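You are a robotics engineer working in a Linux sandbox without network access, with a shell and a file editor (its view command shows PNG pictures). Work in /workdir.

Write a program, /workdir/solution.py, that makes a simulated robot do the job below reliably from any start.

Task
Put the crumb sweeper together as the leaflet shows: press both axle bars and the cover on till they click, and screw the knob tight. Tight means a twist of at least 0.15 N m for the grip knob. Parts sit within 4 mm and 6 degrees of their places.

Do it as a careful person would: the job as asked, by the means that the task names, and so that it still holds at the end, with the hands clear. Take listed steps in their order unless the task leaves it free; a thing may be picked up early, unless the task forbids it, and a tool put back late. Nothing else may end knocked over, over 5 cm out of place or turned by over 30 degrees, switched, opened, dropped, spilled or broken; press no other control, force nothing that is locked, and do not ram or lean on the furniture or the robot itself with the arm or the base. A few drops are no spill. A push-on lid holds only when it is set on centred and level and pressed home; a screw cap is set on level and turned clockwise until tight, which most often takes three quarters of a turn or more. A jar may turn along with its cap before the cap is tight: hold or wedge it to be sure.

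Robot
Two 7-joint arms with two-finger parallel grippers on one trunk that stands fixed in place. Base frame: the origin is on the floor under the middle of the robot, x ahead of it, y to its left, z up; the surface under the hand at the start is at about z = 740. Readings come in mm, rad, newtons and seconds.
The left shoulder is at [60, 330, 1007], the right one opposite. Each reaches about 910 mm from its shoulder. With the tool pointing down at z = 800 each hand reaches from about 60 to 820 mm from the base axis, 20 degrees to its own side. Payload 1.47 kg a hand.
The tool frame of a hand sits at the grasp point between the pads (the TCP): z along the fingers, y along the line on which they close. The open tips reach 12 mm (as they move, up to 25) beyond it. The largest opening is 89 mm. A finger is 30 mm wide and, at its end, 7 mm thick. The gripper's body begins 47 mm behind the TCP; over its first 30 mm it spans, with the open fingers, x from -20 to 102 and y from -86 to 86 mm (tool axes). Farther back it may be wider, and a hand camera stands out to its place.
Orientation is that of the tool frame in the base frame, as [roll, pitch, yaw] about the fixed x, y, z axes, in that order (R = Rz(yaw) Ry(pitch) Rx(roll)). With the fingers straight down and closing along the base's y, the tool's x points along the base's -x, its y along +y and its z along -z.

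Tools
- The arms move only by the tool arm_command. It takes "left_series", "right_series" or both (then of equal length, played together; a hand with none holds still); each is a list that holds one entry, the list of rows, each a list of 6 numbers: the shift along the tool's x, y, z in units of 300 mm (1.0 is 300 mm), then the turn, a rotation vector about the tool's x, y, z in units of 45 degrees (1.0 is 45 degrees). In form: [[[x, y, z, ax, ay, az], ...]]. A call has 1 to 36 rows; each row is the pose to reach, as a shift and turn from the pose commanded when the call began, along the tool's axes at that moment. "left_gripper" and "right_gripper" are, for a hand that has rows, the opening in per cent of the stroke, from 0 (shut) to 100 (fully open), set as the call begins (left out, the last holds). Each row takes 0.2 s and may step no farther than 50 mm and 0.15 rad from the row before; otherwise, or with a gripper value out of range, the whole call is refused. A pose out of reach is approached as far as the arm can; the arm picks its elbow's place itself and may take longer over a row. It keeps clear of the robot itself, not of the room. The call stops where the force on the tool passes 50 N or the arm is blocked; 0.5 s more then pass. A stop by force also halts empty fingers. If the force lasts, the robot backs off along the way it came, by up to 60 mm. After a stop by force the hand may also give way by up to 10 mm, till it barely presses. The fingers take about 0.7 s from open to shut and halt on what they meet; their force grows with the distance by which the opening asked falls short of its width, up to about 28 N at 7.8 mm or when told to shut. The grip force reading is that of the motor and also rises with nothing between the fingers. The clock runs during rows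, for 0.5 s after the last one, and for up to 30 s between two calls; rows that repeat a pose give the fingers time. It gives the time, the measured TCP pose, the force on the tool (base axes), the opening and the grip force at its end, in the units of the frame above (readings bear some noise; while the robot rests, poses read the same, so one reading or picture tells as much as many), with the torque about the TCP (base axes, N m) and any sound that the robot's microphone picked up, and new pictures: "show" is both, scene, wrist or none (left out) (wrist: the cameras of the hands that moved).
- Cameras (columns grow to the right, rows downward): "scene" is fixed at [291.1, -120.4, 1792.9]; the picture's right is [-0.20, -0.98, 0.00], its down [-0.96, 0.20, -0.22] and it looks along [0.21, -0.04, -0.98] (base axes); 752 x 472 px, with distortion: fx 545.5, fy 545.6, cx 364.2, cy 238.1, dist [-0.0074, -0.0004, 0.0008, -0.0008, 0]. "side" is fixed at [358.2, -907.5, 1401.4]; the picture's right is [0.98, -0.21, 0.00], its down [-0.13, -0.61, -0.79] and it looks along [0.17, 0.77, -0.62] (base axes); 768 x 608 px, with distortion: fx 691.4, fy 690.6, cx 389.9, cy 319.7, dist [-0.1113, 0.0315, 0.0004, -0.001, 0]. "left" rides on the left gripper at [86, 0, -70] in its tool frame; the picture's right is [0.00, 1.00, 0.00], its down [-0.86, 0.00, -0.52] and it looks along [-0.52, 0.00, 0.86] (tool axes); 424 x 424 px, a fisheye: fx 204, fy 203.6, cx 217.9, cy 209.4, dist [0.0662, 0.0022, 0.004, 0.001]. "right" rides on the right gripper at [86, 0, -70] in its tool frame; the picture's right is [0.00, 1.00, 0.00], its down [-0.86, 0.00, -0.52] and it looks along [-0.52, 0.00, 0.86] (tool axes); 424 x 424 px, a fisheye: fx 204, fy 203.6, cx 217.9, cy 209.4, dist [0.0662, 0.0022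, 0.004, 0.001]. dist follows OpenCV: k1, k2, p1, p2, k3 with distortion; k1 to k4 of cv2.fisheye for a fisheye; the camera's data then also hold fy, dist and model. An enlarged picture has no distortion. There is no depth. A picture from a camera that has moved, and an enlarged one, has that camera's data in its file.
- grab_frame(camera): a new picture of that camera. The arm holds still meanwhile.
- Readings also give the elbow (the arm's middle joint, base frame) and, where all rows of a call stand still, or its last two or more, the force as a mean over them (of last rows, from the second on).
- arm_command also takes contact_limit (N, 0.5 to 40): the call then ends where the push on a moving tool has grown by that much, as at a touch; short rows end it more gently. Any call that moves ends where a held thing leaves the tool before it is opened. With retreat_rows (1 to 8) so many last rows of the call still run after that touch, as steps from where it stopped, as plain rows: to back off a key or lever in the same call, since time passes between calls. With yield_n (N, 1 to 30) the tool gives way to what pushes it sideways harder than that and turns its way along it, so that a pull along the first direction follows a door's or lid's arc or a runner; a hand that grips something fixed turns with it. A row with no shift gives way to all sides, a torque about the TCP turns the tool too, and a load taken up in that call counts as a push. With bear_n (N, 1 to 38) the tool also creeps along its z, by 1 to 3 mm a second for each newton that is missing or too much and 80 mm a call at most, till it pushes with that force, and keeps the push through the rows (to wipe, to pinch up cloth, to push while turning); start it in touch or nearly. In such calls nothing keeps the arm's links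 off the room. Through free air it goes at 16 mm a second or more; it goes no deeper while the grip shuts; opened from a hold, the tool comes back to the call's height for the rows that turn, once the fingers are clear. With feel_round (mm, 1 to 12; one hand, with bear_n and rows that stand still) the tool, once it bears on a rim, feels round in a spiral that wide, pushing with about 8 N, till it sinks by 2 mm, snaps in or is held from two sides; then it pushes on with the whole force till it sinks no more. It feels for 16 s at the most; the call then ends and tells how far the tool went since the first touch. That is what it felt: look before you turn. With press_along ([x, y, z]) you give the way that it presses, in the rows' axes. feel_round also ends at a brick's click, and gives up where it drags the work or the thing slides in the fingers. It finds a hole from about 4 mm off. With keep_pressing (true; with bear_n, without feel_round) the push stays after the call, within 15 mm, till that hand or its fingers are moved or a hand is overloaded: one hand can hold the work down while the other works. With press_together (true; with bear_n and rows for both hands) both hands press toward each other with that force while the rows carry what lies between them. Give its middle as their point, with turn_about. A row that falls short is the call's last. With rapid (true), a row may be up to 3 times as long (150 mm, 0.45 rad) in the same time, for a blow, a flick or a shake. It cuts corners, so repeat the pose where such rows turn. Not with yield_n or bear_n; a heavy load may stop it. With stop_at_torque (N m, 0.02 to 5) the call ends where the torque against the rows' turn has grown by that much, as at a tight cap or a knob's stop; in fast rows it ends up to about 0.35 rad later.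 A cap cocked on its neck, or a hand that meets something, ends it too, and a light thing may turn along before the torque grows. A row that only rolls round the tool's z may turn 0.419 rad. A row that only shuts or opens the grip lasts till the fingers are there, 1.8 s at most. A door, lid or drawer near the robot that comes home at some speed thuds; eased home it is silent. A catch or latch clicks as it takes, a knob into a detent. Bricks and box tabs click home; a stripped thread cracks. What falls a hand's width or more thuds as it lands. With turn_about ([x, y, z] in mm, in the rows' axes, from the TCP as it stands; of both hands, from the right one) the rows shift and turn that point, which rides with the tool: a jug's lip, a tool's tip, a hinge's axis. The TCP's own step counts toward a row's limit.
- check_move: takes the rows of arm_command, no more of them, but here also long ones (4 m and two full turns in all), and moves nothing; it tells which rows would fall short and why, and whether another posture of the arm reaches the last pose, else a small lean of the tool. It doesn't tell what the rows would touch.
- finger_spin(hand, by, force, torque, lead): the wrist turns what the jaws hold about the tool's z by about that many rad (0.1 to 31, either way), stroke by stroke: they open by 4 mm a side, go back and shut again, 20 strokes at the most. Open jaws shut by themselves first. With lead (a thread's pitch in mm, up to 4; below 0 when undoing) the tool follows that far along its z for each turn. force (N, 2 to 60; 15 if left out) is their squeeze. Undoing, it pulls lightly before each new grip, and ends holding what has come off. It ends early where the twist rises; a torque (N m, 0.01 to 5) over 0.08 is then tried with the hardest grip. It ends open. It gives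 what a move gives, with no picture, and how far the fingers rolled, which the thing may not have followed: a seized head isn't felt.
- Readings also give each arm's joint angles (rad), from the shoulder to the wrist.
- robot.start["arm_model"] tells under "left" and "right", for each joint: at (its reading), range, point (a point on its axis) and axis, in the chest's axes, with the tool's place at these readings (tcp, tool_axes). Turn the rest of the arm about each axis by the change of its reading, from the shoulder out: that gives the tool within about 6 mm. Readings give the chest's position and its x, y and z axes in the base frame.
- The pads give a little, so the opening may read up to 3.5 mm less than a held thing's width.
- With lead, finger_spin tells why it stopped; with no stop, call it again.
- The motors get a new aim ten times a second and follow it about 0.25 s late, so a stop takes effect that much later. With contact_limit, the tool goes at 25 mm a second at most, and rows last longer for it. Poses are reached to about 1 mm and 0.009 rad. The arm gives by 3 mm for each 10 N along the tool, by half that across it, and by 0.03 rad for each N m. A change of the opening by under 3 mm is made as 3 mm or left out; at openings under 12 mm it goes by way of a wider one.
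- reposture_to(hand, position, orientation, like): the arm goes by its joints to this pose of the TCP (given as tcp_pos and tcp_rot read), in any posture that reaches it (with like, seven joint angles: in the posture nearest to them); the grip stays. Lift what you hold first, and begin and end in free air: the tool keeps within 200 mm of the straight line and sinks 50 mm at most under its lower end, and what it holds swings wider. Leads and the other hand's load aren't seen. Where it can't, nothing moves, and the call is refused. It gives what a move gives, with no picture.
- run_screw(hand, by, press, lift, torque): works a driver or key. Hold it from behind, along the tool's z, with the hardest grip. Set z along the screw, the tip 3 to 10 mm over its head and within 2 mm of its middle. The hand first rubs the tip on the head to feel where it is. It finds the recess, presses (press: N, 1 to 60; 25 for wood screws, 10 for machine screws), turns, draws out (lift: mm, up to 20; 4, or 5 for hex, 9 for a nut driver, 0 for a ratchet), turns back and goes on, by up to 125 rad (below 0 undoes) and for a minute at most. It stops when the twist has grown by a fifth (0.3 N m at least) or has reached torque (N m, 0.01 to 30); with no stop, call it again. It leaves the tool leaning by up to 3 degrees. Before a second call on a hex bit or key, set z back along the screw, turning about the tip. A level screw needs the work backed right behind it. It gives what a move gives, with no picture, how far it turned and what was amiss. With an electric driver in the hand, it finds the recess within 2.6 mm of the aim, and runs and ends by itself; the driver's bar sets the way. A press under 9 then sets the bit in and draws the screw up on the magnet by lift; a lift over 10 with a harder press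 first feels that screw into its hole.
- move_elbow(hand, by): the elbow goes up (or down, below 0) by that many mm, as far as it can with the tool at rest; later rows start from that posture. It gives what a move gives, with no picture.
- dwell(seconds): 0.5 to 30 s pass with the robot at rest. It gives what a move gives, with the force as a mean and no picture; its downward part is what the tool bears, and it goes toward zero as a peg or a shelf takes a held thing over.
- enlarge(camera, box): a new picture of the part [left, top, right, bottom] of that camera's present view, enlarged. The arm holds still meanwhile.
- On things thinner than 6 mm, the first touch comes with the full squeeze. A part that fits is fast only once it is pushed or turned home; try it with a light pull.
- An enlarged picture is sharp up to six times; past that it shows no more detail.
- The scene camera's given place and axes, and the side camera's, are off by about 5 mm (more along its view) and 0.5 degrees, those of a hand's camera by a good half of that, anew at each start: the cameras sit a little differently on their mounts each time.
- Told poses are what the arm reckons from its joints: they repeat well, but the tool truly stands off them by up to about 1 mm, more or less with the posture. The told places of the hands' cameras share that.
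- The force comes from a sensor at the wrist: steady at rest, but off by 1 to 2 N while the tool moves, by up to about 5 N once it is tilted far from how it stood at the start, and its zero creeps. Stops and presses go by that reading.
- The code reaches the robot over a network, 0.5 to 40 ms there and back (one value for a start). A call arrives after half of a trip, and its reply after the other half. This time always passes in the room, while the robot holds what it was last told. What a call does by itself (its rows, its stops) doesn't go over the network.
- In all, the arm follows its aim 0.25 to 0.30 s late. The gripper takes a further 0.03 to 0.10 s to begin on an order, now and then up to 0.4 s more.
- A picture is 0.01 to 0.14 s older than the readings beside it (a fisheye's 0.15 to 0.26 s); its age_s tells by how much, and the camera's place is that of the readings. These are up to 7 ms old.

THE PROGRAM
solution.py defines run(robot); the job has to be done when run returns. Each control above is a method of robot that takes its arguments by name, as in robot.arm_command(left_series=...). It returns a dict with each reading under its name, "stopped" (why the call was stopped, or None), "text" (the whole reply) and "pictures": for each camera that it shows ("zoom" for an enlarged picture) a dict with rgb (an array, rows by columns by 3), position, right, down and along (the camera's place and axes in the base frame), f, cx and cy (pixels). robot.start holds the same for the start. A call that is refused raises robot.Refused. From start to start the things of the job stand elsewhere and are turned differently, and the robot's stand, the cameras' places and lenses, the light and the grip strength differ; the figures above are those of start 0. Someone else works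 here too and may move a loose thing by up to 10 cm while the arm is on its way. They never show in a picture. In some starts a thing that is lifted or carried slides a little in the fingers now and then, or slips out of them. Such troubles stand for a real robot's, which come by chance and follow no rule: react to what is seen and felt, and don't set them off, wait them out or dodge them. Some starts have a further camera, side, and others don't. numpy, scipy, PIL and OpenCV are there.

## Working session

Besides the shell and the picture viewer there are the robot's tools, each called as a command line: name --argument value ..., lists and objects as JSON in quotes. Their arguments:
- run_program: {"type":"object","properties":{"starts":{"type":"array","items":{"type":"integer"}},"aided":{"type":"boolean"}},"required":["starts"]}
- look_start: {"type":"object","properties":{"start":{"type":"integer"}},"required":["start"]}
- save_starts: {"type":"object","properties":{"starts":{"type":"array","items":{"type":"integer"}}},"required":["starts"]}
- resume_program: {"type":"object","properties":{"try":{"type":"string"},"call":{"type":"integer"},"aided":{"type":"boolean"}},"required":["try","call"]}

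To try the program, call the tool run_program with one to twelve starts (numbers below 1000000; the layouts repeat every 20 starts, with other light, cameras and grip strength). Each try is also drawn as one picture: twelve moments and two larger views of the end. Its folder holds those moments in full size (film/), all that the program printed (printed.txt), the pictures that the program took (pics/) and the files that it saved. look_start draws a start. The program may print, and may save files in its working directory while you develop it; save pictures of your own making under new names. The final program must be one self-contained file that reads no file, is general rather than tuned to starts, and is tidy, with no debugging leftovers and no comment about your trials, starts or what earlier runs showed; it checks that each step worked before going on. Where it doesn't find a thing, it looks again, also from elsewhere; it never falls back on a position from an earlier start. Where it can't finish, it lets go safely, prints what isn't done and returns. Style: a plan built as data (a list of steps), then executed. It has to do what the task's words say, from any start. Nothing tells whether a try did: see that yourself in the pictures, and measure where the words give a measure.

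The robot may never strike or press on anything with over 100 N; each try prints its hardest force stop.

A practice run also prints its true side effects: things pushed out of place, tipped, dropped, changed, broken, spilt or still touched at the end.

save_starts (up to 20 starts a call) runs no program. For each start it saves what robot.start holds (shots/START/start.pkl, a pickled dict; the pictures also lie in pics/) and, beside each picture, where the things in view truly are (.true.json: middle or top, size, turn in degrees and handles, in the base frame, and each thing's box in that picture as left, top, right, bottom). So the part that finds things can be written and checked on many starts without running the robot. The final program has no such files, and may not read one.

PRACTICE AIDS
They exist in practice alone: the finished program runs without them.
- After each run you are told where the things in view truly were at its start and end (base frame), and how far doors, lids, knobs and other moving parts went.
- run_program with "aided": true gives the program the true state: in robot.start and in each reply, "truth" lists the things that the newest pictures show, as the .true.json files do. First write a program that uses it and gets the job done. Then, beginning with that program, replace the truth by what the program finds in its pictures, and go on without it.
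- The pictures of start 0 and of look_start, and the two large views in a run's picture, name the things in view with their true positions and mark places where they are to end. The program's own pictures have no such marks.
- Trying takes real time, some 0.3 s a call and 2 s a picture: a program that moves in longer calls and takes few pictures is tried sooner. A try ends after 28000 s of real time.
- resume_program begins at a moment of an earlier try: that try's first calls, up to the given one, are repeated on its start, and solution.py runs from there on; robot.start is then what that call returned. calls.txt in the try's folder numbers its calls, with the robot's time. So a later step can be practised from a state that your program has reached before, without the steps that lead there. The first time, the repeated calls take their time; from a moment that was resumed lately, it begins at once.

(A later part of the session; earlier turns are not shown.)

```bash
cd /workdir && cat src/d_view.py src/e_find.py
```

```text
# ---------------------------------------------------------------- pictures and model fitting

Edges = namedtuple("Edges", "points across contrast")
Fit = namedtuple("Fit", "pose support count points targets across weights")


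class View:
    """One picture with its camera, which stands where it is told to unless `camera` is given."""

    def __init__(self, picture, camera=None, hides=()):
        self.rgb = np.asarray(picture["rgb"])
        if camera is None:
            axes = np.array([picture["right"], picture["down"], picture["along"]], float).T
            camera = pose(picture["position"], Rotation.from_matrix(axes).as_rotvec())
        self.pose = camera
        self.focal = np.array([picture["f"], picture.get("fy", picture["f"])], float)
        self.middle = np.array([picture["cx"], picture["cy"]], float)
        self.model, self.dist = picture.get("model"), picture.get("dist")
        self.hides = list(hides)
        self.size = np.array(self.rgb.shape[1::-1])
        self.tints = cv2.GaussianBlur(self.rgb.astype(np.float32), (0, 0), 0.6) @ COLOUR_AXES.T

    @property
    def eye(self):
        return self.pose[:3, 3]

    def project(self, points, camera=None):
        x, y, z = np.moveaxis(carry(inverse(self.pose if camera is None else camera), points), -1, 0)
        if self.model == "fisheye":
            r = np.hypot(x, y) + 1e-9
            angle = np.arctan2(r, z)
            gain = angle * np.polyval([*self.dist[::-1], 1], angle ** 2) / r
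            x, y = x * gain, y * gain
        else:
            x, y = x / np.maximum(z, 1), y / np.maximum(z, 1)
            if self.model == "radial":
                k1, k2, p1, p2, k3 = self.dist
                r2 = np.minimum(x * x + y * y, 1.5)
                gain = np.polyval([k3, k2, k1, 1], r2)
                x, y = (x * gain + 2 * p1 * x * y + p2 * (r2 + 2 * x * x),
                        y * gain + 2 * p2 * x * y + p1 * (r2 + 2 * y * y))
        return np.stack([x, y], -1) * self.focal + self.middle

    def shows(self, pixels, margin=4):
        inside = ((pixels > margin) & (pixels < self.size - 1 - margin)).all(-1)
        if self.model == "fisheye":
            inside &= np.linalg.norm(pixels - self.middle, axis=-1) < 1.1 * self.focal[0]
        return inside

    def sample(self, pixels, image=None):
        """The picture's values at an (n, m, 2) array of pixel places."""
        image = self.tints if image is None else image
        return cv2.remap(image, pixels.astype(np.float32), None, cv2.INTER_LINEAR,
                         borderMode=cv2.BORDER_REPLICATE)

    def mm_per_pixel(self, point):
        step = self.project(np.array([point, point + self.pose[:3, 0]]))
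        return 1 / norm(step[1] - step[0])

    def edges(self, solids, T, others=()):
        """The model's edges that this picture should show, with the contrast expected of each."""
        scale = self.mm_per_pixel(T[:3, 3])
        local, tangents = edge_samples(solids, carry(inverse(T), self.eye), max(1.0, 2.5 * scale))
        points, tangents = carry(T, local), tangents @ T[:3, :3].T
        pixels = self.project(points)
        rays = unit(points - self.eye)
        aside = unit(np.cross(tangents, rays))
        bodies = [(solids, T), *others, *self.hides]
        distance = np.linalg.norm(points - self.eye, axis=1)
        keep = self.shows(pixels) & (first_hits(bodies, self.eye, rays)[0] > distance - 0.3)
        keep &= np.linalg.norm(np.cross(tangents, rays), axis=1) > 0.25
        tints = []
        for gap in (2.2, 0.7, -0.7, -2.2):
            _, paint, normal = first_hits(bodies, self.eye, unit(points + gap * scale * aside - self.eye))
            keep &= paint != UNKNOWN
            tints.append(TINTS[paint] * (0.6 + 0.4 * np.clip(normal[:, 2:], 0, 1)))
        contrast = tints[1] - tints[2]
        before, own, after = np.linalg.norm(np.diff(tints, axis=0), axis=2)
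        keep &= (own > 20) & (np.maximum(before, after) < np.maximum(25, 0.55 * own))
        contrast[np.linalg.norm(contrast[:, 1:], axis=1) > 35, 0] *= 0.3
        along = unit(self.project(points + 0.2 * tangents) - pixels)
        across = along[:, ::-1] * (1, -1)
        across *= np.sign((across * (self.project(points + 0.2 * aside) - pixels)).sum(1))[:, None]
        return Edges(local[keep], across[keep], unit(contrast[keep]))

    def edge_strength(self, edges, T, steps, adapt):
        """Contrast in the expected sense at each edge point, so many pixels across the edge;
        with `adapt`, the colours found beside the edge correct that sense."""
        pixels = self.project(carry(T, edges.points))
        places = pixels[:, None] + np.r_[steps[0] - 0.5, steps, steps[-1] + 0.5][:, None] * edges.across[:, None]
        along = edges.across[:, None, ::-1] * (1, -1)
        profile = sum(self.sample(places + k * along) for k in (-1, 0, 1)) / 3
        sense = edges.contrast
        if adapt:
            seen = unit((profile[:, -3] - profile[:, 2]) * (1, 0.4, 0.4))
            sense = np.where((unit(profile[:, -3] - profile[:, 2]) * sense).sum(1, keepdims=True) > 0.2, seen, sense)
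        return pixels, ((profile[:, 2:] - profile[:, :-2]) * sense[:, None]).sum(2)


def search(view, solids, T, span, others=()):
    """The pose within `span` (shifts and turns in the model's axes) whose edges match best."""
    edges = view.edges(solids, T, others)
    if len(edges.points) < 12:
        return T
    pick = np.linspace(0, len(edges.points) - 1, min(len(edges.points), 220)).astype(int)
    points, across, contrast = (a[pick] for a in edges)
    scale = view.mm_per_pixel(T[:3, 3])
    lever = np.sqrt([(points[:, [1, 2]] ** 2).sum(1).max(), (points[:, [0, 2]] ** 2).sum(1).max(),
                     (points[:, :2] ** 2).sum(1).max()])
    span = np.array(span, float)
    travel = span * np.r_[1, 1, 1, lever]
    step = max(1.2 * scale, 0.5)
    while np.prod(2 * np.ceil(travel / step) + 1) > 5000:
        step *= 1.15
    blur = max(0.6 * step / scale, 0.7)
    image = cv2.GaussianBlur(view.tints, (0, 0), blur)
    grid = np.stack(np.meshgrid(*[np.linspace(-s, s, 2 * int(n) + 1) for s, n in
                                  zip(span, np.ceil(travel / step))]), -1).reshape(-1, 6)
    turns = Rotation.from_rotvec(grid[:, 3:]).as_matrix()
    pixels = view.project(carry(T, points @ turns.transpose(0, 2, 1) + grid[:, None, :3]))
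    rise = view.sample(pixels + blur * across, image) - view.sample(pixels - blur * across, image)
    best = grid[np.tanh((rise * contrast).sum(2) / 20).sum(1).argmax()]
    T = T @ pose(best[:3], best[3:])
    if step > max(2 * scale, 0.8):
        return search(view, solids, T, np.minimum(span, 1.3 * step / np.r_[1, 1, 1, lever]), others)
    return T


def refine(view, solids, T, sigma, others=(), prior=None):
    """Least-squares fit of the model's edges; `sigma` tells how well the prior pose is known."""
    prior = T if prior is None else prior
    sigma = np.maximum(sigma, 1e-5)
    for radius in (3.5, 2.5, 2.0):
        edges = view.edges(solids, T, others)
        if len(edges.points) < 12:
            return Fit(T, 0.0, 0, None, None, None, None)
        steps = np.arange(-radius - 0.5, radius + 0.6, 0.5)
        pixels, strength = view.edge_strength(edges, T, steps, adapt=radius < 2.5)
        inner = strength[:, 1:-1]
        peaks = (inner >= strength[:, :-2]) & (inner > strength[:, 2:]) & (inner > 2.0)
        k = (peaks * inner * np.exp(-0.5 * (steps[1:-1] / radius) ** 2)).argmax(1)
        rows = np.arange(len(k))
        before, peak, after = (strength[rows, k + i] for i in range(3))
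        shift = steps[k + 1] + 0.25 * (before - after) / np.minimum(before - 2 * peak + after, -1e-6)
        found = peaks[rows, k]
        targets = pixels + (found * shift)[:, None] * edges.across
        trust = found * np.clip(peak / 8, 0, 1)

        def misses(U):
            return ((view.project(carry(U, edges.points)) - targets) * edges.across).sum(1)

        for _ in range(4):
            miss = misses(T)
            nudges = np.diag([1e-2] * 3 + [1e-4] * 3)
            slopes = np.stack([(misses(T @ pose(d[:3], d[3:])) - miss) / d.max() for d in nudges], 1)
            weights = trust / (1 + (miss / (0.3 * radius)) ** 2)
            off = inverse(prior) @ T
            normal = slopes.T * weights @ slopes + np.diag(sigma ** -2)
            step = -np.linalg.solve(normal, slopes.T @ (weights * miss) + np.r_[off[:3, 3], turn_of(off)] / sigma ** 2)
            T = T @ pose(step[:3], step[3:])
    support = float((found & (np.abs(misses(T)) < 1.0)).mean())
    return Fit(T, support, len(k), edges.points, targets, edges.across, weights)



# ---------------------------------------------------------------- finding things by colour

PLAN_STEP = 2.0
PLAN_POINTS = np.stack(np.meshgrid(np.arange(150, 960, PLAN_STEP), np.arange(-680, 520, PLAN_STEP),
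                                   [TABLE_Z + 10]), -1)[:, :, 0]
WORK_AREA = (np.abs(PLAN_POINTS[..., :2] - (500, -40)) < (240, 420)).all(-1)
# Bounds of log brightness, log(red / green) and log(blue / green), each against the table's.
SHADES = {"table": [((-0.6, -0.06, -0.08), (0.3, 0.06, 0.045))],
          "white": [((0.12, -0.1, 0.03), (2, 0.05, 0.2))],
          "dark": [((-4, -0.2, 0.06), (-0.1, 0.06, 0.28)), ((-4, -0.2, -0.12), (-0.5, 0.1, 0.28))],
          "yellow": [((-4, 0.0, -3), (1, 0.3, -0.15))],
          "green": [((-4, -3, -0.6), (1, -0.18, -0.05))],
          "blue": [((-4, -3, 0.25), (1, -0.15, 3))],
          "red": [((-4, 0.3, -0.2), (1, 3, 0.4))]}
SHADE_OF = np.array([{"grey": "dark", "black": "dark", "navy": "blue", "bristle": "yellow"}.get(p, p) for p in PAINTS])
LEVEL = np.array([5, 5, 0.1, 0.001, 0.001, 0.1])


class PlanView:
    """A picture spread out on the table and sorted into shades."""

    def __init__(self, view):
        self.view = view
        pixels = view.project(PLAN_POINTS)
        rays = unit(PLAN_POINTS - view.eye)
        seen = view.shows(pixels) & (rays[..., 2] < -0.5)
        seen[seen] = np.isinf(first_hits(view.hides, view.eye, rays[seen])[0])
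        self.seen = seen
        blur = max(0.5, 0.4 * PLAN_STEP / view.mm_per_pixel(np.median(PLAN_POINTS[seen], 0)))
        rgb = view.sample(pixels, cv2.GaussianBlur(view.rgb.astype(np.float32), (0, 0), blur)) + 6
        colour = np.log(np.dstack([rgb.mean(2), rgb[..., 0] / rgb[..., 1], rgb[..., 2] / rgb[..., 1]]))
        lit = seen & (colour[..., 0] > 3.7)
        bins = np.arange(-0.25, 0.15, 0.01)
        counts = np.histogram2d(*colour[lit & WORK_AREA, 1:].T, [bins, bins])[0]
        hue = bins[np.array(np.unravel_index(cv2.GaussianBlur(counts, (0, 0), 1.5).argmax(), counts.shape))] + 0.005
        bare = lit & (np.abs(colour[..., 1:] - hue).max(2) < 0.04)
        sums = cv2.blur(np.dstack([colour[..., 0] * bare, bare]), (75, 75))
        usual = np.median(colour[bare, 0]) if bare.any() else 4.6
        colour[..., 0] -= (sums[..., 0] + 0.02 * usual) / (sums[..., 1] + 0.02)
        colour[..., 1:] -= hue
        self.maps = {shade: (seen & np.any([cv2.inRange(colour, *b) for b in bounds], 0)).astype(np.float32)
                     for shade, bounds in SHADES.items()}

    def candidates(self, kind, allowed):
        """Poses at which the shades lie as they do on the part and on the table around it."""
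        best, angle = np.zeros((2, *allowed.shape), np.float32)
        for yaw in np.arange(0, kind.period or 0.01, min(0.2, 8 / kind.high[0])):
            cover = [np.maximum(cv2.filter2D(self.maps[shade], -1, mask / mask.sum(), borderType=cv2.BORDER_CONSTANT), 0)
                     for shade, mask in stencils(kind, yaw).items()]
            score = np.prod(cover, 0) ** (2 / len(cover)) * allowed
            angle[score > best] = yaw
            best = np.maximum(best, score)
        for _ in range(4):
            spot = np.unravel_index(best.argmax(), best.shape)
            if best[spot] < 0.25:
                return
            T = flat(*PLAN_POINTS[spot][:2], TABLE_Z + kind.rest, angle[spot])
            yield T, best[spot]
            best[kind.gap(T, PLAN_POINTS) < 12] = 0

    def find(self, kind, allowed):
        """Poses of such parts, the surest first."""
        found = []
        for T, score in self.candidates(kind, allowed):
            T = search(self.view, kind.solids, T, (14, 14, 0, 0, 0, 0.2 if kind.period else 0))
            fit = refine(self.view, kind.solids, T, LEVEL)
            if fit.support > 0.5 and score * fit.support > 0.25:
                found.append((score * fit.support, fit.pose))
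        return [T for _, T in sorted(found, key=lambda f: -f[0])]

    def agreement(self, solids, T, others):
        """How well the shades bear out a body at T: the share of its least matching shade."""
        near = np.linalg.norm(PLAN_POINTS - T[:3, 3], axis=-1) < 160
        eye, rays = self.view.eye, unit(PLAN_POINTS[near] - self.view.eye)
        reach, paint, _ = first_hits([(solids, T)], eye, rays)
        shown = (reach < first_hits([*others, *self.view.hides], eye, rays)[0]) & self.seen[near]
        areas = {shade: shown & (SHADE_OF[paint] == shade) for shade in SHADES}
        return min((self.maps[shade][near][area].mean() for shade, area in areas.items()
                    if area.sum() > 0.2 * shown.sum()), default=0.0)

    def leaflet(self):
        """Outline of the standing leaflet as it covers the plan, or None."""
        paper = cv2.morphologyEx(self.maps["white"].astype(np.uint8), cv2.MORPH_CLOSE, np.ones((3, 3)))
        paper[PLAN_POINTS[..., 0] < 560] = 0
        filled = np.zeros_like(paper)
        cv2.drawContours(filled, cv2.findContours(paper, cv2.RETR_EXTERNAL, cv2.CHAIN_APPROX_SIMPLE)[0], -1, 1, -1)
        filled = cv2.morphologyEx(filled, cv2.MORPH_OPEN, np.ones((13, 13)))
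        blobs = [c for c in cv2.findContours(filled, cv2.RETR_EXTERNAL, cv2.CHAIN_APPROX_SIMPLE)[0]
                 if cv2.contourArea(c) * PLAN_STEP ** 2 > 12000]
        if not blobs:
            return None
        columns, rows = cv2.convexHull(max(blobs, key=cv2.contourArea))[:, 0].T
        return PLAN_POINTS[rows, columns, :2].astype(np.float32)


@functools.lru_cache(maxsize=None)
def stencils(kind, yaw):
    """Where each shade shows when the part is seen from straight above, and a rim of table round it."""
    half = math.ceil((norm(kind.high[:2]) + 14) / PLAN_STEP)
    line = np.arange(-half, half + 1) * PLAN_STEP
    points = np.stack(np.meshgrid(line, line, [0]), -1).reshape(-1, 3)
    eye = 1e4 * EZ
    paint = first_hits([(kind.solids, flat(0, 0, 0, yaw))], eye, unit(points - eye))[1].reshape(len(line), -1)
    shade = SHADE_OF[paint]
    away = cv2.distanceTransform((paint == TABLE).astype(np.uint8), cv2.DIST_L2, 3) * PLAN_STEP
    masks = {name: shade == name for name in SHADES if (shade == name).sum() > 0.1 * (paint != TABLE).sum()}
    masks["table"] = (away > 5) & (away < 13)
    return {name: mask.astype(np.float32) for name, mask in masks.items()}
```

```bash
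cd /workdir && cat src/f_hand.py src/g_bench.py
```

```text
# ---------------------------------------------------------------- one arm and its hand

STROKE = 89.0
GIVE = 0.55  # how far the commanded pose lies beyond the real one, per newton of push
SHOULDERS = {"left": np.array([60.0, 330.0, 1007.0]), "right": np.array([60.0, -330.0, 1007.0])}
CAMERA_MOUNT = pose((86, 0, -70), (0, -0.5437, 0)) @ pose(turn=(0, 0, QUARTER))


def between(A, B, step=45.0, turn=0.14):
    """Evenly spaced poses on the straight way from A to B, B included."""
    shift, spin = B[:3, 3] - A[:3, 3], turn_of(inverse(A) @ B)
    n = max(1, math.ceil(norm(shift) / step), math.ceil(norm(spin) / turn))
    return [pose(shift * i / n) @ A @ pose(turn=spin * i / n) for i in range(1, n + 1)]


def bearing(side, T):
    offset = T[:3, 3] - 247 * T[:3, 2] - SHOULDERS[side]
    return math.atan2(offset[1], offset[0])


def wrist_turn(side, T):
    """The hand's turn from pointing its camera away from the shoulder; it cannot pass half a turn."""
    return wrap(yaw_of(T) - bearing(side, T))


def spare_reach(side, T):
    """How much farther the arm could stretch at this pose."""
    offset = T[:3, 3] - 247 * T[:3, 2] - SHOULDERS[side]
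    along = offset @ T[:3, 2]
    return 649 - math.hypot(along, norm(offset - along * T[:3, 2]) - 76)


class Hand:
    def __init__(self, robot, side):
        self.robot, self.side = robot, side
        self.mount, self.mount_support = CAMERA_MOUNT, 0.0
        self.table_z = TABLE_Z
        self.held = None
        self.read(robot.start)
        self.aim = self.pose

    def read(self, reply):
        self.pose = np.eye(4)
        self.pose[:3, :3] = Rotation.from_euler("xyz", reply[self.side + "_tcp_rot"]).as_matrix()
        self.pose[:3, 3] = reply[self.side + "_tcp_pos"]
        self.force = np.array(reply[self.side + "_contact_force"], float)
        self.torque = np.array(reply[self.side + "_torque"], float)
        self.opening = reply[self.side + "_opening"]
        self.joints = np.array(reply[self.side + "_joint angles"], float)
        self.elbow = np.array(reply[self.side + "_elbow"], float)
        self.heard = str(reply.get("heard"))
        return reply

    def play(self, poses, opening=None, **options):
        """Go through these poses; returns why the arm stopped early, or None."""
        for first in range(0, len(poses), 36):
            batch = poses[first:first + 36]
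            steps = [inverse(self.aim) @ T for T in batch]
            rows = [[*map(float, T[:3, 3] / 300), *map(float, turn_of(T) / (math.pi / 4))] for T in steps]
            arguments = {self.side + "_series": [rows], **options}
            if opening is not None:
                arguments[self.side + "_gripper"] = float(np.clip(100 * opening / STROKE, 0, 100))
            stopped = self.read(self.robot.arm_command(**arguments))["stopped"]
            off = inverse(batch[-1]) @ self.pose
            if stopped or norm(off[:3, 3]) > 2 or norm(turn_of(off)) > 0.03:
                self.aim = self.pose
            else:
                self.aim = batch[-1] @ pose(0.1 * off[:3, 3], 0.1 * turn_of(off))
            if stopped:
                return stopped
        return None

    def go(self, T, opening=None, step=45.0, rest=2, **options):
        return self.play(between(self.aim, T, step) + [T] * rest, opening, **options)

    def grip(self, opening):
        self.play([self.aim] * 2, opening)

    def settle(self, T):
        """Go to T as nearly as the arm can; it moves in whole millimetres."""
        self.go(T, step=10)
        miss = (T[:3, 3] - self.pose[:3, 3]) * (1, 1, 0)
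        if np.abs(miss).max() > 0.7:
            self.go(pose(np.round(miss) * (np.abs(miss) > 0.7)) @ self.aim)

    def lower(self, depth, limit=4.0, step=2.5):
        """Go straight down until something is touched; tells whether it was."""
        start = self.aim
        stopped = self.go(raised(start, -depth), step=step, rest=1, contact_limit=limit)
        self.aim = raised(start, self.aim[2, 3] - start[2, 3])
        return bool(stopped)

    def bear(self, force, rows=5):
        """Push along the fingers; returns the point near their tips at which the push is met."""
        start, before, twist = self.aim, self.force, self.torque
        self.play([start] * rows, bear_n=force)
        self.aim = raised(start, self.pose[2, 3] - start[2, 3] - GIVE * max(self.force[2], 0))
        push, tips = self.force - before, carry(self.pose, 28 * EZ)
        moment = 1000 * (self.torque - twist) - np.cross(tips - self.pose[:3, 3], push)
        return tips + np.cross(EZ, moment) / max(push[2], 1.0)

    def roll(self, angle, pace, **options):
        """Turn about the fingers' own axis; clockwise from above is positive."""
        start, turns = self.aim, np.linspace(0, angle, int(abs(angle) / pace) + 2)[1:]
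        stopped = self.play([start @ flat(0, 0, 0, turn) for turn in turns], **options)
        if "bear_n" in options and not stopped:
            self.aim = raised(start @ flat(0, 0, 0, angle), self.pose[2, 3] - start[2, 3] - GIVE * self.force[2])
        return stopped

    def rise(self, height):
        """Go up by so much from where the hand really is, also out of a push."""
        self.go(raised(self.aim, height + self.pose[2, 3] - self.aim[2, 3]), step=15, rest=1)

    def route(self, T, height):
        """Up to `height`, across with the wrist turning the way that it can, and down to T."""
        A, B = (raised(U, max(0, height - U[2, 3])) for U in (self.aim, T))
        actual = self.joints[6] * (1 if self.side == "left" else -1)
        spin = wrist_turn(self.side, B) + bearing(self.side, B) - bearing(self.side, A)
        spin -= actual + wrap(wrist_turn(self.side, A) - actual)
        level = pose(turn=(0, 0, -spin)) @ B
        level[:3, 3] = B[:3, 3]
        n = max(len(between(A, level)), math.ceil((abs(spin) + norm(turn_of(inverse(A) @ level))) / 0.14))
        across = []
        for i in range(1, n + 1):
            U = pose(turn=(0, 0, spin * i / n)) @ A @ pose(turn=turn_of(inverse(A) @ level) * i / n)
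            U[:3, 3] = A[:3, 3] + (B[:3, 3] - A[:3, 3]) * i / n
            across.append(U)
        return between(self.aim, A) + across + between(B, T) + [T] * 2

    def travel(self, T, height, opening=None):
        return self.play(self.route(T, height), opening)

    def look(self, calibrate=False):
        """A picture of the hand's camera; the empty fingers in it can tell how the camera is mounted."""
        picture = self.robot.grab_frame(camera=self.side)["pictures"][self.side]
        if calibrate and self.mount_support < 0.9:
            view, fingers = View(picture, self.pose @ CAMERA_MOUNT), finger_solids(self.opening)
            rough = search(view, fingers, self.pose, (10, 8, 10, 0, 0, 0))
            fit = refine(view, fingers, rough, np.array([5, 5, 5, 0.003, 0.003, 0.003]), prior=self.pose)
            if fit.support > self.mount_support:
                self.mount, self.mount_support = inverse(fit.pose) @ view.pose, fit.support
        return View(picture, self.pose @ self.mount, [(finger_solids(self.opening, "unknown"), self.pose)])

    def bulk(self):
        """Rough bodies of the arm, for what it hides from other cameras."""
        wrist = carry(self.pose, -247 * EZ)
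        bodies = [([box("unknown", (-50, 125), (-90, 90), (-300, 25))], self.pose)]
        for a, b in ((wrist, self.elbow), (self.elbow, SHOULDERS[self.side])):
            swing = Rotation.align_vectors([unit(b - a)], [EZ])[0].as_rotvec()
            bodies.append(([turned("unknown", [(-60, 85), (norm(b - a) + 60, 85)], sides=8)], pose(a, swing)))
        return bodies


# ---------------------------------------------------------------- what is known of the table

class Setback(Exception):
    """This attempt at a step went wrong; the step can be begun again."""


class Undone(Setback):
    """What the step before had done no longer holds."""


Thing = namedtuple("Thing", "kind pose")
Held = namedtuple("Held", "kind grip origin")

PARKED = {"left": flat(380, 520, 1000, 1.05) @ FINGERS_DOWN, "right": flat(380, -520, 1000, -1.05) @ FINGERS_DOWN}
LOOKOUTS = [("left", 430, 220), ("right", 430, -360), ("right", 430, -80), ("left", 570, 180), ("right", 570, -300)]
TRAVEL_HEIGHT = TABLE_Z + 125
HAND_CORNERS = np.array([(x, s * y, z) for s in SIDES for x, y, z in
                         [(16, 30, 25), (-16, 30, 25), (20, 86, -47), (-20, 86, -47), (112, 28, -50),
                          (120, 28, -95), (55, 60, -150), (-55, 60, -150)]], float)
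LEAFLET_LEAN = 0.4


class Bench:
    """The two hands, the loose parts and the sweeper as far as it is built."""

    def __init__(self, robot, parts):
        self.robot = robot
        self.hands = [Hand(robot, side) for side in SHOULDERS]
        self.active = None
        self.parts = parts
        self.loose, self.fitted = [], []
        self.chassis, self.sweeper = None, CHASSIS
        self.leaflet = None

    def use(self, hand):
        """Only one arm is over the table at a time."""
        if self.active not in (None, hand):
            self.active.travel(PARKED[self.active.side], 900)
        self.active = hand

    def build(self, fitted):
        self.fitted = fitted
        solids = [solid.moved(seat) for kind, seat in fitted for solid in kind.solids]
        self.sweeper = Kind("sweeper", CHASSIS.solids + solids, CHASSIS.width, CHASSIS.tips)

    def forget(self, thing):
        self.loose = [other for other in self.loose if other is not thing]

    def things(self):
        return self.loose + ([] if self.chassis is None else [Thing(self.sweeper, self.chassis)])

    def bodies_near(self, T, but=None):
        return [(thing.kind.solids, thing.pose) for thing in self.things()
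                if thing is not but and thing.kind.gap(thing.pose, T[:3, 3]) < 150]

    def clearance(self, points, but=None):
        gaps = [thing.kind.gap(thing.pose, points).min() for thing in self.things() if thing is not but]
        return min(gaps, default=1e3)

    def leaflet_gap(self, points):
        if self.leaflet is None:
            return 1e3
        return min(LEAFLET_LEAN * (z - TABLE_Z) - cv2.pointPolygonTest(self.leaflet, (x, y), True) for x, y, z in points)

    def strain(self, hand, T):
        """How awkward a pose is for this hand; infinite where it cannot be taken."""
        spare = min(spare_reach(hand.side, U) for U in (T, raised(T, 50)))
        turn, gap = abs(wrist_turn(hand.side, T)), self.leaflet_gap(carry(T, HAND_CORNERS))
        if spare < 5 or turn > 2.5 or gap < 8:
            return math.inf
        return max(0, 70 - spare) + 8 * turn ** 2 + 2 * max(0, 40 - gap)

    def free_spot(self, kind, cost):
        """A bare place with room for the fingers round the part; `cost` rates a pose there."""
        best, best_cost = None, math.inf
        for x, y, yaw in itertools.product(range(340, 601, 20), range(-300, 301, 20), np.arange(8) * QUARTER / 2):
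            T = flat(x, y, TABLE_Z + kind.rest, yaw)
            outline = kind.outline(T)
            room = self.clearance(outline)
            crowding = 6 * max(0, 50 - room) + 0.1 * math.hypot(x - 450, y) + max(0, 290 - outline[:, 0].min())
            if room > 12 and crowding < best_cost and crowding + cost(T) < best_cost:
                best, best_cost = T, crowding + cost(T)
        if best is None:
            raise Setback(f"there is no room to put the {kind.name} down")
        return best

    def open_table(self):
        """The places of the plan at which a part that is not yet known may lie."""
        allowed = np.ones(PLAN_POINTS.shape[:2], np.uint8)
        if self.leaflet is not None:
            cv2.fillConvexPoly(allowed, ((self.leaflet - PLAN_POINTS[0, 0, :2]) / PLAN_STEP).astype(np.int32), 0)
        for thing in self.things():
            allowed[thing.kind.gap(thing.pose, PLAN_POINTS) == 0] = 0
        return allowed

    def missing(self, kind):
        if kind is CHASSIS:
            return self.chassis is None
        known = self.loose + self.fitted + [hand.held for hand in self.hands if hand.held]
        return self.parts.count(kind) - sum(thing.kind is kind for thing in known)

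    def spot(self, plan, kinds):
        """Take note of the missing parts of these kinds that a plan view shows."""
        for kind in kinds:
            if kind is CHASSIS and self.chassis is None:
                self.chassis = next(iter(plan.find(self.sweeper, self.open_table())), None)
            elif self.missing(kind) > 0:
                self.loose += [Thing(kind, T) for T in plan.find(kind, self.open_table())[:self.missing(kind)]]

    def survey(self, needed):
        """Find everything afresh: by the fixed cameras, then by the hands' while a needed part is missing."""
        for hand in self.hands:
            if norm(hand.pose[:3, 3] - PARKED[hand.side][:3, 3]) > 10:
                hand.travel(PARKED[hand.side], 950)
        self.active, self.loose, self.chassis = None, [], None
        kinds = [CHASSIS, COVER, BAR, PAN, ROLLER, AXLE, COMB, KNOB]
        arms = [body for hand in self.hands for body in hand.bulk()]
        for camera in ("scene", "side"):
            if camera in self.robot.start["pictures"] and any(map(self.missing, kinds)):
                plan = PlanView(View(self.robot.grab_frame(camera=camera)["pictures"][camera], hides=arms))
                if self.leaflet is None:
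                    self.leaflet = plan.leaflet()
                self.spot(plan, kinds)
        for side, x, y in LOOKOUTS:
            if not any(map(self.missing, needed)):
                return
            hand = next(hand for hand in self.hands if hand.side == side)
            self.use(hand)
            hand.travel(flat(x, y, 960, math.copysign(QUARTER, SHOULDERS[side][1])) @ FINGERS_DOWN, 960, 40)
            self.spot(PlanView(hand.look(calibrate=True)), kinds)
```

```bash
cd /workdir && cat src/h_skills.py src/i_plan.py
```

```text
# ---------------------------------------------------------------- taking a part up

def grasp_pose(hand, kind, P, lean=0.0):
    """The tool's pose for gripping a part at P, with the wrist leaning toward the shoulder."""
    tips = P @ kind.tips
    away = unit((tips[:3, 3] - SHOULDERS[hand.side]) * (1, 1, 0))
    T = pose(tips[:3, 3], lean * np.cross(away, EZ)) @ pose(-tips[:3, 3]) @ P @ inverse(kind.grip())
    corners = np.array([(x, s * (kind.width / 2 + 14), tip_reach(kind.width)) for x in (-13, 13) for s in SIDES])
    return raised(T, max(0, hand.table_z + 2 - carry(T, corners)[:, 2].min()))


def seat_poses(bench, kind, seat):
    return [bench.chassis @ seat @ turn for turn in kind.turns()]


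def seat_strain(bench, hand, kind, seat):
    if seat is None:
        return math.inf
    return min(bench.strain(hand, P @ inverse(kind.grip())) for P in seat_poses(bench, kind, seat))


def choose_grasp(bench, things, seat):
    """The easiest grasp; it is `direct` if the same hand can go on to the seat with it."""
    options = []
    for thing, hand, lean in itertools.product(things, bench.hands, (0, 0.15, 0.3, 0.45)):
        onward = math.inf if lean else seat_strain(bench, hand, thing.kind, seat)
        for turn in thing.kind.turns():
            P = thing.pose @ turn
            cost = bench.strain(hand, grasp_pose(hand, thing.kind, P, lean)) + min(onward, 300) + 400 * lean
            options.append((cost + 40 * (hand is not bench.active), hand, thing, P, lean, onward < math.inf))
    cost, *grasp = min(options, key=lambda option: option[0])
    if cost == math.inf:
        bench.loose = []
        raise Setback(f"the {things[0].kind.name} is out of reach")
    return grasp


def sight(bench, hand, kind, P, span):
    """Measure a part that should lie near P; it is looked for all round if it is not there."""
    view = hand.look(calibrate=True)
    P = flat(*P[:2, 3], hand.table_z + kind.rest, yaw_of(P))
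    others = bench.bodies_near(P)
    rough = search(view, kind.solids, P, (span, span, 0, 0, 0, span / 120 if kind.period else 0), others)
    fit = refine(view, kind.solids, rough, LEVEL, others)
    if fit.support > (0.4 if norm((fit.pose - P)[:2, 3]) < 1.5 else 0.6):
        return levelled(fit.pose)
    bench.spot(PlanView(view), [CHASSIS if kind is bench.sweeper else kind])
    raise Setback(f"the {kind.name} is not where it was")


def check_hold(hand):
    kind = hand.held.kind
    if abs(hand.opening - kind.width) > 4:
        hand.held = None
        raise Setback(f"the {kind.name} is not in the fingers")


def measure_held(bench, hand, view):
    """Correct the held part's pose in the hand from a picture; returns it as a body."""
    kind, grip, _ = hand.held
    others, T = bench.bodies_near(hand.pose), hand.pose @ grip
    along = np.abs(grip[0, :3]).round()
    spin = 0.03 if kind is COVER else 0.003
    fit = refine(view, kind.solids, search(view, kind.solids, T, np.r_[3 * along, 0, 0, 0], others),
                 np.r_[0.1 + 2 * along[:2], 0.05, 0.001, 0.001, spin], others, prior=T)
    about = np.abs(grip[1, :3]).round()
    slid = refine(view, kind.solids, search(view, kind.solids, T, np.r_[8 * along + 8 * EZ, 0.2 * about], others),
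                  np.r_[0.1 + 3 * along[:2], 3, 0.001 + 0.1 * about[:2], spin], others)
    if slid.support > max(fit.support + 0.15, 0.55):
        fit = slid
    if fit.support > 0.45:
        hand.held = hand.held._replace(grip=inverse(hand.pose) @ fit.pose)
    return kind.solids, hand.pose @ hand.held.grip


def pick(bench, hand, kind, P, lean):
    bench.use(hand)
    opening = kind.width + 18
    if hand.travel(raised(grasp_pose(hand, kind, P, lean), 50), TRAVEL_HEIGHT, opening):
        raise Setback("the arm was stopped on its way")
    P = sight(bench, hand, kind, P, 24)
    T = grasp_pose(hand, kind, P, lean)
    if bench.clearance(carry(T, np.array([(x, s * (opening / 2 + 7), 25) for x in (-16, 0, 16) for s in SIDES]))) < 5:
        opening = kind.width + 7
    above = kind.high[2] - kind.tips[2, 3] + 8
    hand.go(raised(T, above), opening)
    P = sight(bench, hand, kind, P, 6)
    T = grasp_pose(hand, kind, P, lean)
    hand.go(raised(T, above - 4), rest=0)
    if hand.lower(above - 4, step=4) and hand.pose[2, 3] > T[2, 3] + 3:
        raise Setback(f"the fingers met something at the {kind.name}")
    hand.grip(0)
    hand.held = Held(kind, squared(kind, inverse(hand.pose) @ P), P)
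    check_hold(hand)
    hand.go(raised(hand.aim, 20), step=10)
    check_hold(hand)
    measure_held(bench, hand, hand.look())


def squared(kind, grip):
    """The pose in the hand once the flat pads have centred and squared the part."""
    tips = grip @ kind.tips
    pitch = math.atan2(-tips[2, 0], tips[0, 0])
    spin = yaw_of(tips) if kind is COVER else 0
    return pose((tips[0, 3], 0, tips[2, 3]), (0, pitch, 0)) @ flat(0, 0, 0, spin) @ FINGERS_DOWN @ inverse(kind.tips)


def convey(hand, T):
    """Carry the held part, low over the others, to the tool pose T."""
    kind, grip, _ = hand.held
    stopped = hand.travel(T, TABLE_Z + 50 + kind.rest + grip[2, 3])
    check_hold(hand)
    if stopped:
        raise Setback("the arm was stopped on its way")


def release(hand, lift=0.0):
    if lift or hand.force[2] > 2:
        hand.rise(lift)
    hand.grip(max(14, hand.held.kind.width + 5))
    hand.held = None
    hand.rise(35)


def set_aside(bench, hand, next_grasp=lambda P: 0):
    """Put the held part down on a bare piece of table."""
    kind, grip, P = hand.held
    if bench.chassis is not None:
        P = bench.free_spot(kind, lambda P: bench.strain(hand, P @ inverse(grip)) + next_grasp(P))
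    convey(hand, raised(P @ inverse(grip), 35))
    measure_held(bench, hand, hand.look())
    hand.go(raised(P @ inverse(hand.held.grip), 12), step=15)
    hand.lower(25)
    release(hand)
    bench.loose.append(Thing(kind, P))


def fetch(bench, kind, seat):
    """Get a part of this kind into a hand that can take it to its seat."""
    for _ in range(3):
        if bench.missing(CHASSIS) or not any(thing.kind is kind for thing in bench.loose):
            bench.survey([CHASSIS, kind])
        things = [thing for thing in bench.loose if thing.kind is kind]
        if bench.chassis is None or not things:
            raise Setback(f"the {kind.name if things == [] else CHASSIS.name} is not to be seen")
        hand, thing, P, lean, direct = choose_grasp(bench, things, seat)
        bench.forget(thing)
        pick(bench, hand, kind, P, lean)
        if direct:
            return hand
        taker = min(bench.hands, key=lambda other: seat_strain(bench, other, kind, seat))
        set_aside(bench, hand, lambda P: min(bench.strain(taker, grasp_pose(taker, kind, P @ turn))
                                             for turn in kind.turns()))
    raise Setback(f"no hand gets the {kind.name} to its place")


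# ---------------------------------------------------------------- putting a part in its place

BETWEEN_RAILS = (AXLE, ROLLER, COMB, PAN)
NUDGES = [(0, 0), (0, 1), (0, -1), (1, 0), (-1, 0), (0, 0)]


def measure_sweeper(bench, hand, view, others, span):
    """Correct the sweeper's pose from a picture; only the parts that have no play are measured."""
    firm, rest = list(CHASSIS.solids), list(others)
    for kind, seat in bench.fitted:
        if kind in (BAR, COVER):
            firm += [solid.moved(seat) for solid in kind.solids]
        else:
            rest.append((kind.solids, bench.chassis @ seat))
    T = flat(*bench.chassis[:2, 3], hand.table_z, yaw_of(bench.chassis))
    T = search(view, bench.sweeper.solids, T, (span, span, 0, 0, 0, span / 200), others)
    rest = [(solids, T @ inverse(bench.chassis) @ U) for solids, U in rest[len(others):]] + list(others)
    fit = refine(view, firm, T, np.array([3, 3, 0.3, 0.002, 0.002, 0.05]), rest)
    if fit.support < 0.5:
        return False
    bench.chassis = fit.pose
    hand.table_z += 0.4 * (fit.pose[2, 3] - hand.table_z)
    return True


def put_in(bench, step):
    """Fetch a part and lower it into its seat by touch; returns the hand, which still holds it."""
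    hand = fetch(bench, step.kind, step.seat)
    seat = step.seat @ min(step.kind.turns(), key=lambda turn: bench.strain(
        hand, bench.chassis @ step.seat @ turn @ inverse(hand.held.grip)))
    shift = np.zeros(3)

    def goal(height):
        return raised(levelled(bench.chassis @ seat @ pose(shift)), height) @ inverse(hand.held.grip)

    def measure(span):
        check_hold(hand)
        view = hand.look()
        return measure_sweeper(bench, hand, view, [measure_held(bench, hand, view)], span)

    convey(hand, pose(bench.chassis[:3, :3] @ step.peek(seat)) @ goal(42))
    if not measure(24):
        bench.chassis = None
        raise Setback("the sweeper is not where it was")
    hand.go(goal(42), rest=0)
    for nudge in NUDGES:
        hand.go(goal(step.entry), step=12)
        measure(3)
        hand.settle(goal(step.entry))
        hand.lower(step.entry + 3)
        contact = hand.bear(5)
        check_hold(hand)
        part = hand.pose @ hand.held.grip
        height = part[2, 3] - (bench.chassis @ seat)[2, 3]
        if height < step.home:
            return hand
        along = carry(inverse(part), contact)[0]
        if step.kind in BETWEEN_RAILS and abs(along) > 18:
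            shift = np.array([shift[0] - np.sign(along), 0, 0])
        else:
            shift = np.array([*nudge, 0])
        hand.rise(max(4, step.entry - height))
    raise Setback(f"the {step.kind.name} does not go into its place")


def lay_in(bench, step):
    hand = put_in(bench, step)
    release(hand, step.slack)
    view, before = hand.look(), bench.sweeper.solids
    bench.build(bench.fitted + [Thing(step.kind, step.seat)])
    measure_sweeper(bench, hand, view, [], 4)
    solids, P, others = step.kind.solids, bench.chassis @ step.seat, [(before, bench.chassis)]
    fit = refine(view, solids, search(view, solids, P, (2.5, 2, 0, 0, 0, 0), others),
                 np.array([1.5, 1.5, 0.3, 0.005, 0.005, 0.02]), others, prior=P)
    if fit.support < 0.4 or PlanView(view).agreement(solids, fit.pose, others) < 0.2:
        raise Undone(f"the {step.kind.name} did not stay in its place")


# ---------------------------------------------------------------- making parts fast

COVER_SEAT, KNOB_SEAT = flat(0, 0, 15.7), flat(0, 0, 48.2)
HOLD_DOWN, SNUG, TIGHT = 17.0, 0.15, 0.25


def hover(bench, hand, seat, tips, opening):
    """Bring the open hand over a part on the sweeper; returns the tool's pose with the tips at `tips`."""
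    def goal():
        turns = [levelled(bench.chassis @ seat @ tips) @ flat(0, 0, tip_reach(opening), yaw) @ FINGERS_DOWN
                 for yaw in (0, math.pi)]
        return min(turns, key=lambda T: abs(wrap(yaw_of(T) - yaw_of(hand.aim))))

    bench.use(hand)
    if norm((goal() - hand.aim)[:2, 3]) > 40:
        hand.travel(raised(goal(), 35), TRAVEL_HEIGHT, opening)
        if not measure_sweeper(bench, hand, hand.look(), [], 24):
            bench.chassis = None
            raise Setback("the sweeper is not where it was")
    hand.go(raised(goal(), 20), opening, rest=3)
    return goal()


def handy(bench, step):
    """The hand that is to work on a part in its seat."""
    if bench.chassis is None:
        find_chassis(bench, step)
    return min(bench.hands, key=lambda hand: seat_strain(bench, hand, step.kind, step.seat)
               + 1000 * (hand is not bench.active))


def press_home(bench, step):
    """Press on the middle of a bar, or on the cover at both sides of its boss, until it clicks."""
    hand = handy(bench, step)
    tips, opening = {BAR: (flat(0, 0, 10), 0), COVER: (flat(0, 0, 17.4, QUARTER), 44)}[step.kind]
    T = hover(bench, hand, step.seat, tips, opening)
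    hand.go(raised(T, 9), step=10)
    hand.lower(14)
    hand.bear(5)
    clicked = False
    if abs(hand.pose[2, 3] - T[2, 3] - 1) < 3.5:
        for force in (14, 22, 30, 38):
            hand.bear(force, rows=6)
            clicked = "snap" in hand.heard
            if clicked:
                break
    hand.rise(35)
    if not clicked:
        raise Undone(f"the {step.kind.name} does not click")


def run_down(hand, angle):
    """Turn the held knob clockwise until its twist begins to rise; tells whether it did.
    The push keeps the sweeper from turning along."""
    hand.bear(HOLD_DOWN, rows=4)
    return "torque" in str(hand.roll(angle, 0.15, bear_n=HOLD_DOWN, stop_at_torque=SNUG))


def turn_tight(hand, angle):
    """Turn the held knob on in small steps; tells whether it then bears the tightening twist."""
    idle = hand.torque[2]
    hand.bear(HOLD_DOWN, rows=4)
    for _ in range(min(14, int(angle / 0.08))):
        hand.roll(0.08, 0.04, bear_n=HOLD_DOWN)
        if hand.torque[2] - idle > TIGHT:
            return True
    return False


def widest_sweep(bench, hand, T):
    """The turn from which the hand at T can twist clockwise farthest, and how far."""
    pace = 0.2
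    turns = wrist_turn(hand.side, T) - np.arange(2.2, -2.3, -pace)
    free = [bench.strain(hand, T @ flat(0, 0, 0, turn)) < math.inf for turn in turns]
    runs = [list(run) for ok, run in itertools.groupby(range(len(turns)), free.__getitem__) if ok]
    if not runs:
        raise Setback("there is no room to turn the knob")
    run = max(runs, key=len)
    return turns[run[0]], pace * (len(run) - 1)


def start_thread(bench, step):
    hand = put_in(bench, step)
    run_down(hand, 0.6)
    release(hand)
    bench.build(bench.fitted + [Thing(KNOB, step.seat)])


def knob_height(bench, hand):
    """Measure the sweeper and how far the knob stands over its last place; None if it isn't there."""
    view = hand.look()
    if not measure_sweeper(bench, hand, view, [], 6):
        bench.chassis = None
        raise Setback("the sweeper is not where it was")
    P, others = bench.chassis @ KNOB_SEAT, [(COVER.solids, bench.chassis @ COVER_SEAT)]
    rough = search(view, KNOB.solids, raised(P, 4), (0, 0, 7, 0, 0, 0), others)
    fit = refine(view, KNOB.solids, rough, np.array([0.2, 0.2, 5, 0.005, 0.005, 1e-5]), others)
    if fit.support < 0.5:
        raise Undone("the knob is not on its stud")
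    return fit.pose[2, 3] - P[2, 3]


def tighten(bench, step):
    hand = handy(bench, step)
    opening, snug = KNOB.width + 12, False
    anchor = hover(bench, hand, step.seat, KNOB.tips, opening)
    for _ in range(24):
        P = raised(levelled(bench.chassis @ step.seat), knob_height(bench, hand))
        T = flat(*(bench.chassis @ step.seat)[:2, 3], P[2, 3], yaw_of(hand.aim)) @ inverse(KNOB.grip())
        back, sweep = widest_sweep(bench, hand, T)
        hand.go(T, opening, step=15, rest=0)
        hand.roll(back, 0.4)
        hand.settle(T @ flat(0, 0, 0, back))
        hand.grip(0)
        hand.held = Held(KNOB, KNOB.grip(), P)
        check_hold(hand)
        hand.go(flat(*(anchor - T)[:2, 3], 0) @ hand.aim, step=2, rest=0)
        tight = snug and turn_tight(hand, sweep)
        snug = not snug and run_down(hand, sweep)
        hand.rise(0)
        hand.grip(opening)
        hand.held = None
        if tight:
            hand.rise(20)
            if knob_height(bench, hand) < 2.5:
                return
    raise Setback("the knob does not get tight")


def find_chassis(bench, step):
    bench.survey([CHASSIS])
    if bench.chassis is None:
        raise Setback("the chassis is not to be seen")


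# ---------------------------------------------------------------- the plan

# seat: the part's pose in the chassis's axes. entry: how far over it the part is still free.
# home: how near to it the part must sink. slack: how far it is lifted to free the fingers.
Step = namedtuple("Step", "action kind seat entry home slack peek", defaults=(None, 0, 0, 0, lambda seat: 0 * EZ))


def beside_bar(seat):
    return -0.6 * seat[1, 3] * EY


def behind_cover(seat):
    return -55 * (seat @ COVER.tips)[:3, 0]


PLAN = [
    Step(find_chassis, CHASSIS),
    Step(lay_in, AXLE, flat(77, 0, 9.1, QUARTER), 23, 6, 3),
    Step(lay_in, AXLE, flat(-77, 0, 9.1, QUARTER), 23, 6, 3),
    Step(lay_in, ROLLER, flat(19, 0, 12.3, QUARTER), 23, 5, 2),
    Step(lay_in, ROLLER, flat(-19, 0, 12.3, QUARTER), 23, 5, 2),
    Step(lay_in, COMB, flat(0, 0, 6.4, QUARTER), 17, 4.5, 2),
    Step(lay_in, PAN, flat(49, 0, 3, QUARTER), 27, 3.5, 3),
    Step(lay_in, PAN, flat(-49, 0, 3, QUARTER), 27, 3.5, 3),
    Step(lay_in, BAR, flat(0, 41, 20), 11, 5, peek=beside_bar),
    Step(press_home, BAR, flat(0, 41, 20)),
    Step(lay_in, BAR, flat(0, -41, 20), 11, 5, peek=beside_bar),
    Step(press_home, BAR, flat(0, -41, 20)),
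    Step(lay_in, COVER, COVER_SEAT, 19, 3.5, peek=behind_cover),
    Step(press_home, COVER, COVER_SEAT),
    Step(start_thread, KNOB, KNOB_SEAT, 16, 10),
    Step(tighten, KNOB, KNOB_SEAT),
]
ATTEMPTS = 6


def free_hand(bench):
    """Get the working hand empty and clear of the table."""
    hand = bench.active
    if hand is not None:
        hand.rise(30)
        if hand.held:
            set_aside(bench, hand)


def run(robot):
    placing = [number for number, step in enumerate(PLAN) if step.action in (lay_in, start_thread)]
    bench = Bench(robot, [PLAN[number].kind for number in placing])
    number, setbacks, troubled = 0, [0] * len(PLAN), False
    while number < len(PLAN) and setbacks[number] < ATTEMPTS:
        step = PLAN[number]
        try:
            if troubled:
                free_hand(bench)
            step.action(bench, step)
            number, troubled = number + 1, False
        except (Setback, robot.Refused) as trouble:
            print(f"{step.kind.name}: {trouble}")
            setbacks[number] += 1
            troubled = True
            if isinstance(trouble, Undone):
                bench.build(bench.fitted[:-1])
                number = placing[len(bench.fitted)]
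    if number < len(PLAN):
        print("Not done:", ", ".join(f"{step.action.__name__} {step.kind.name}" for step in PLAN[number:]))
    bench.use(None)
```

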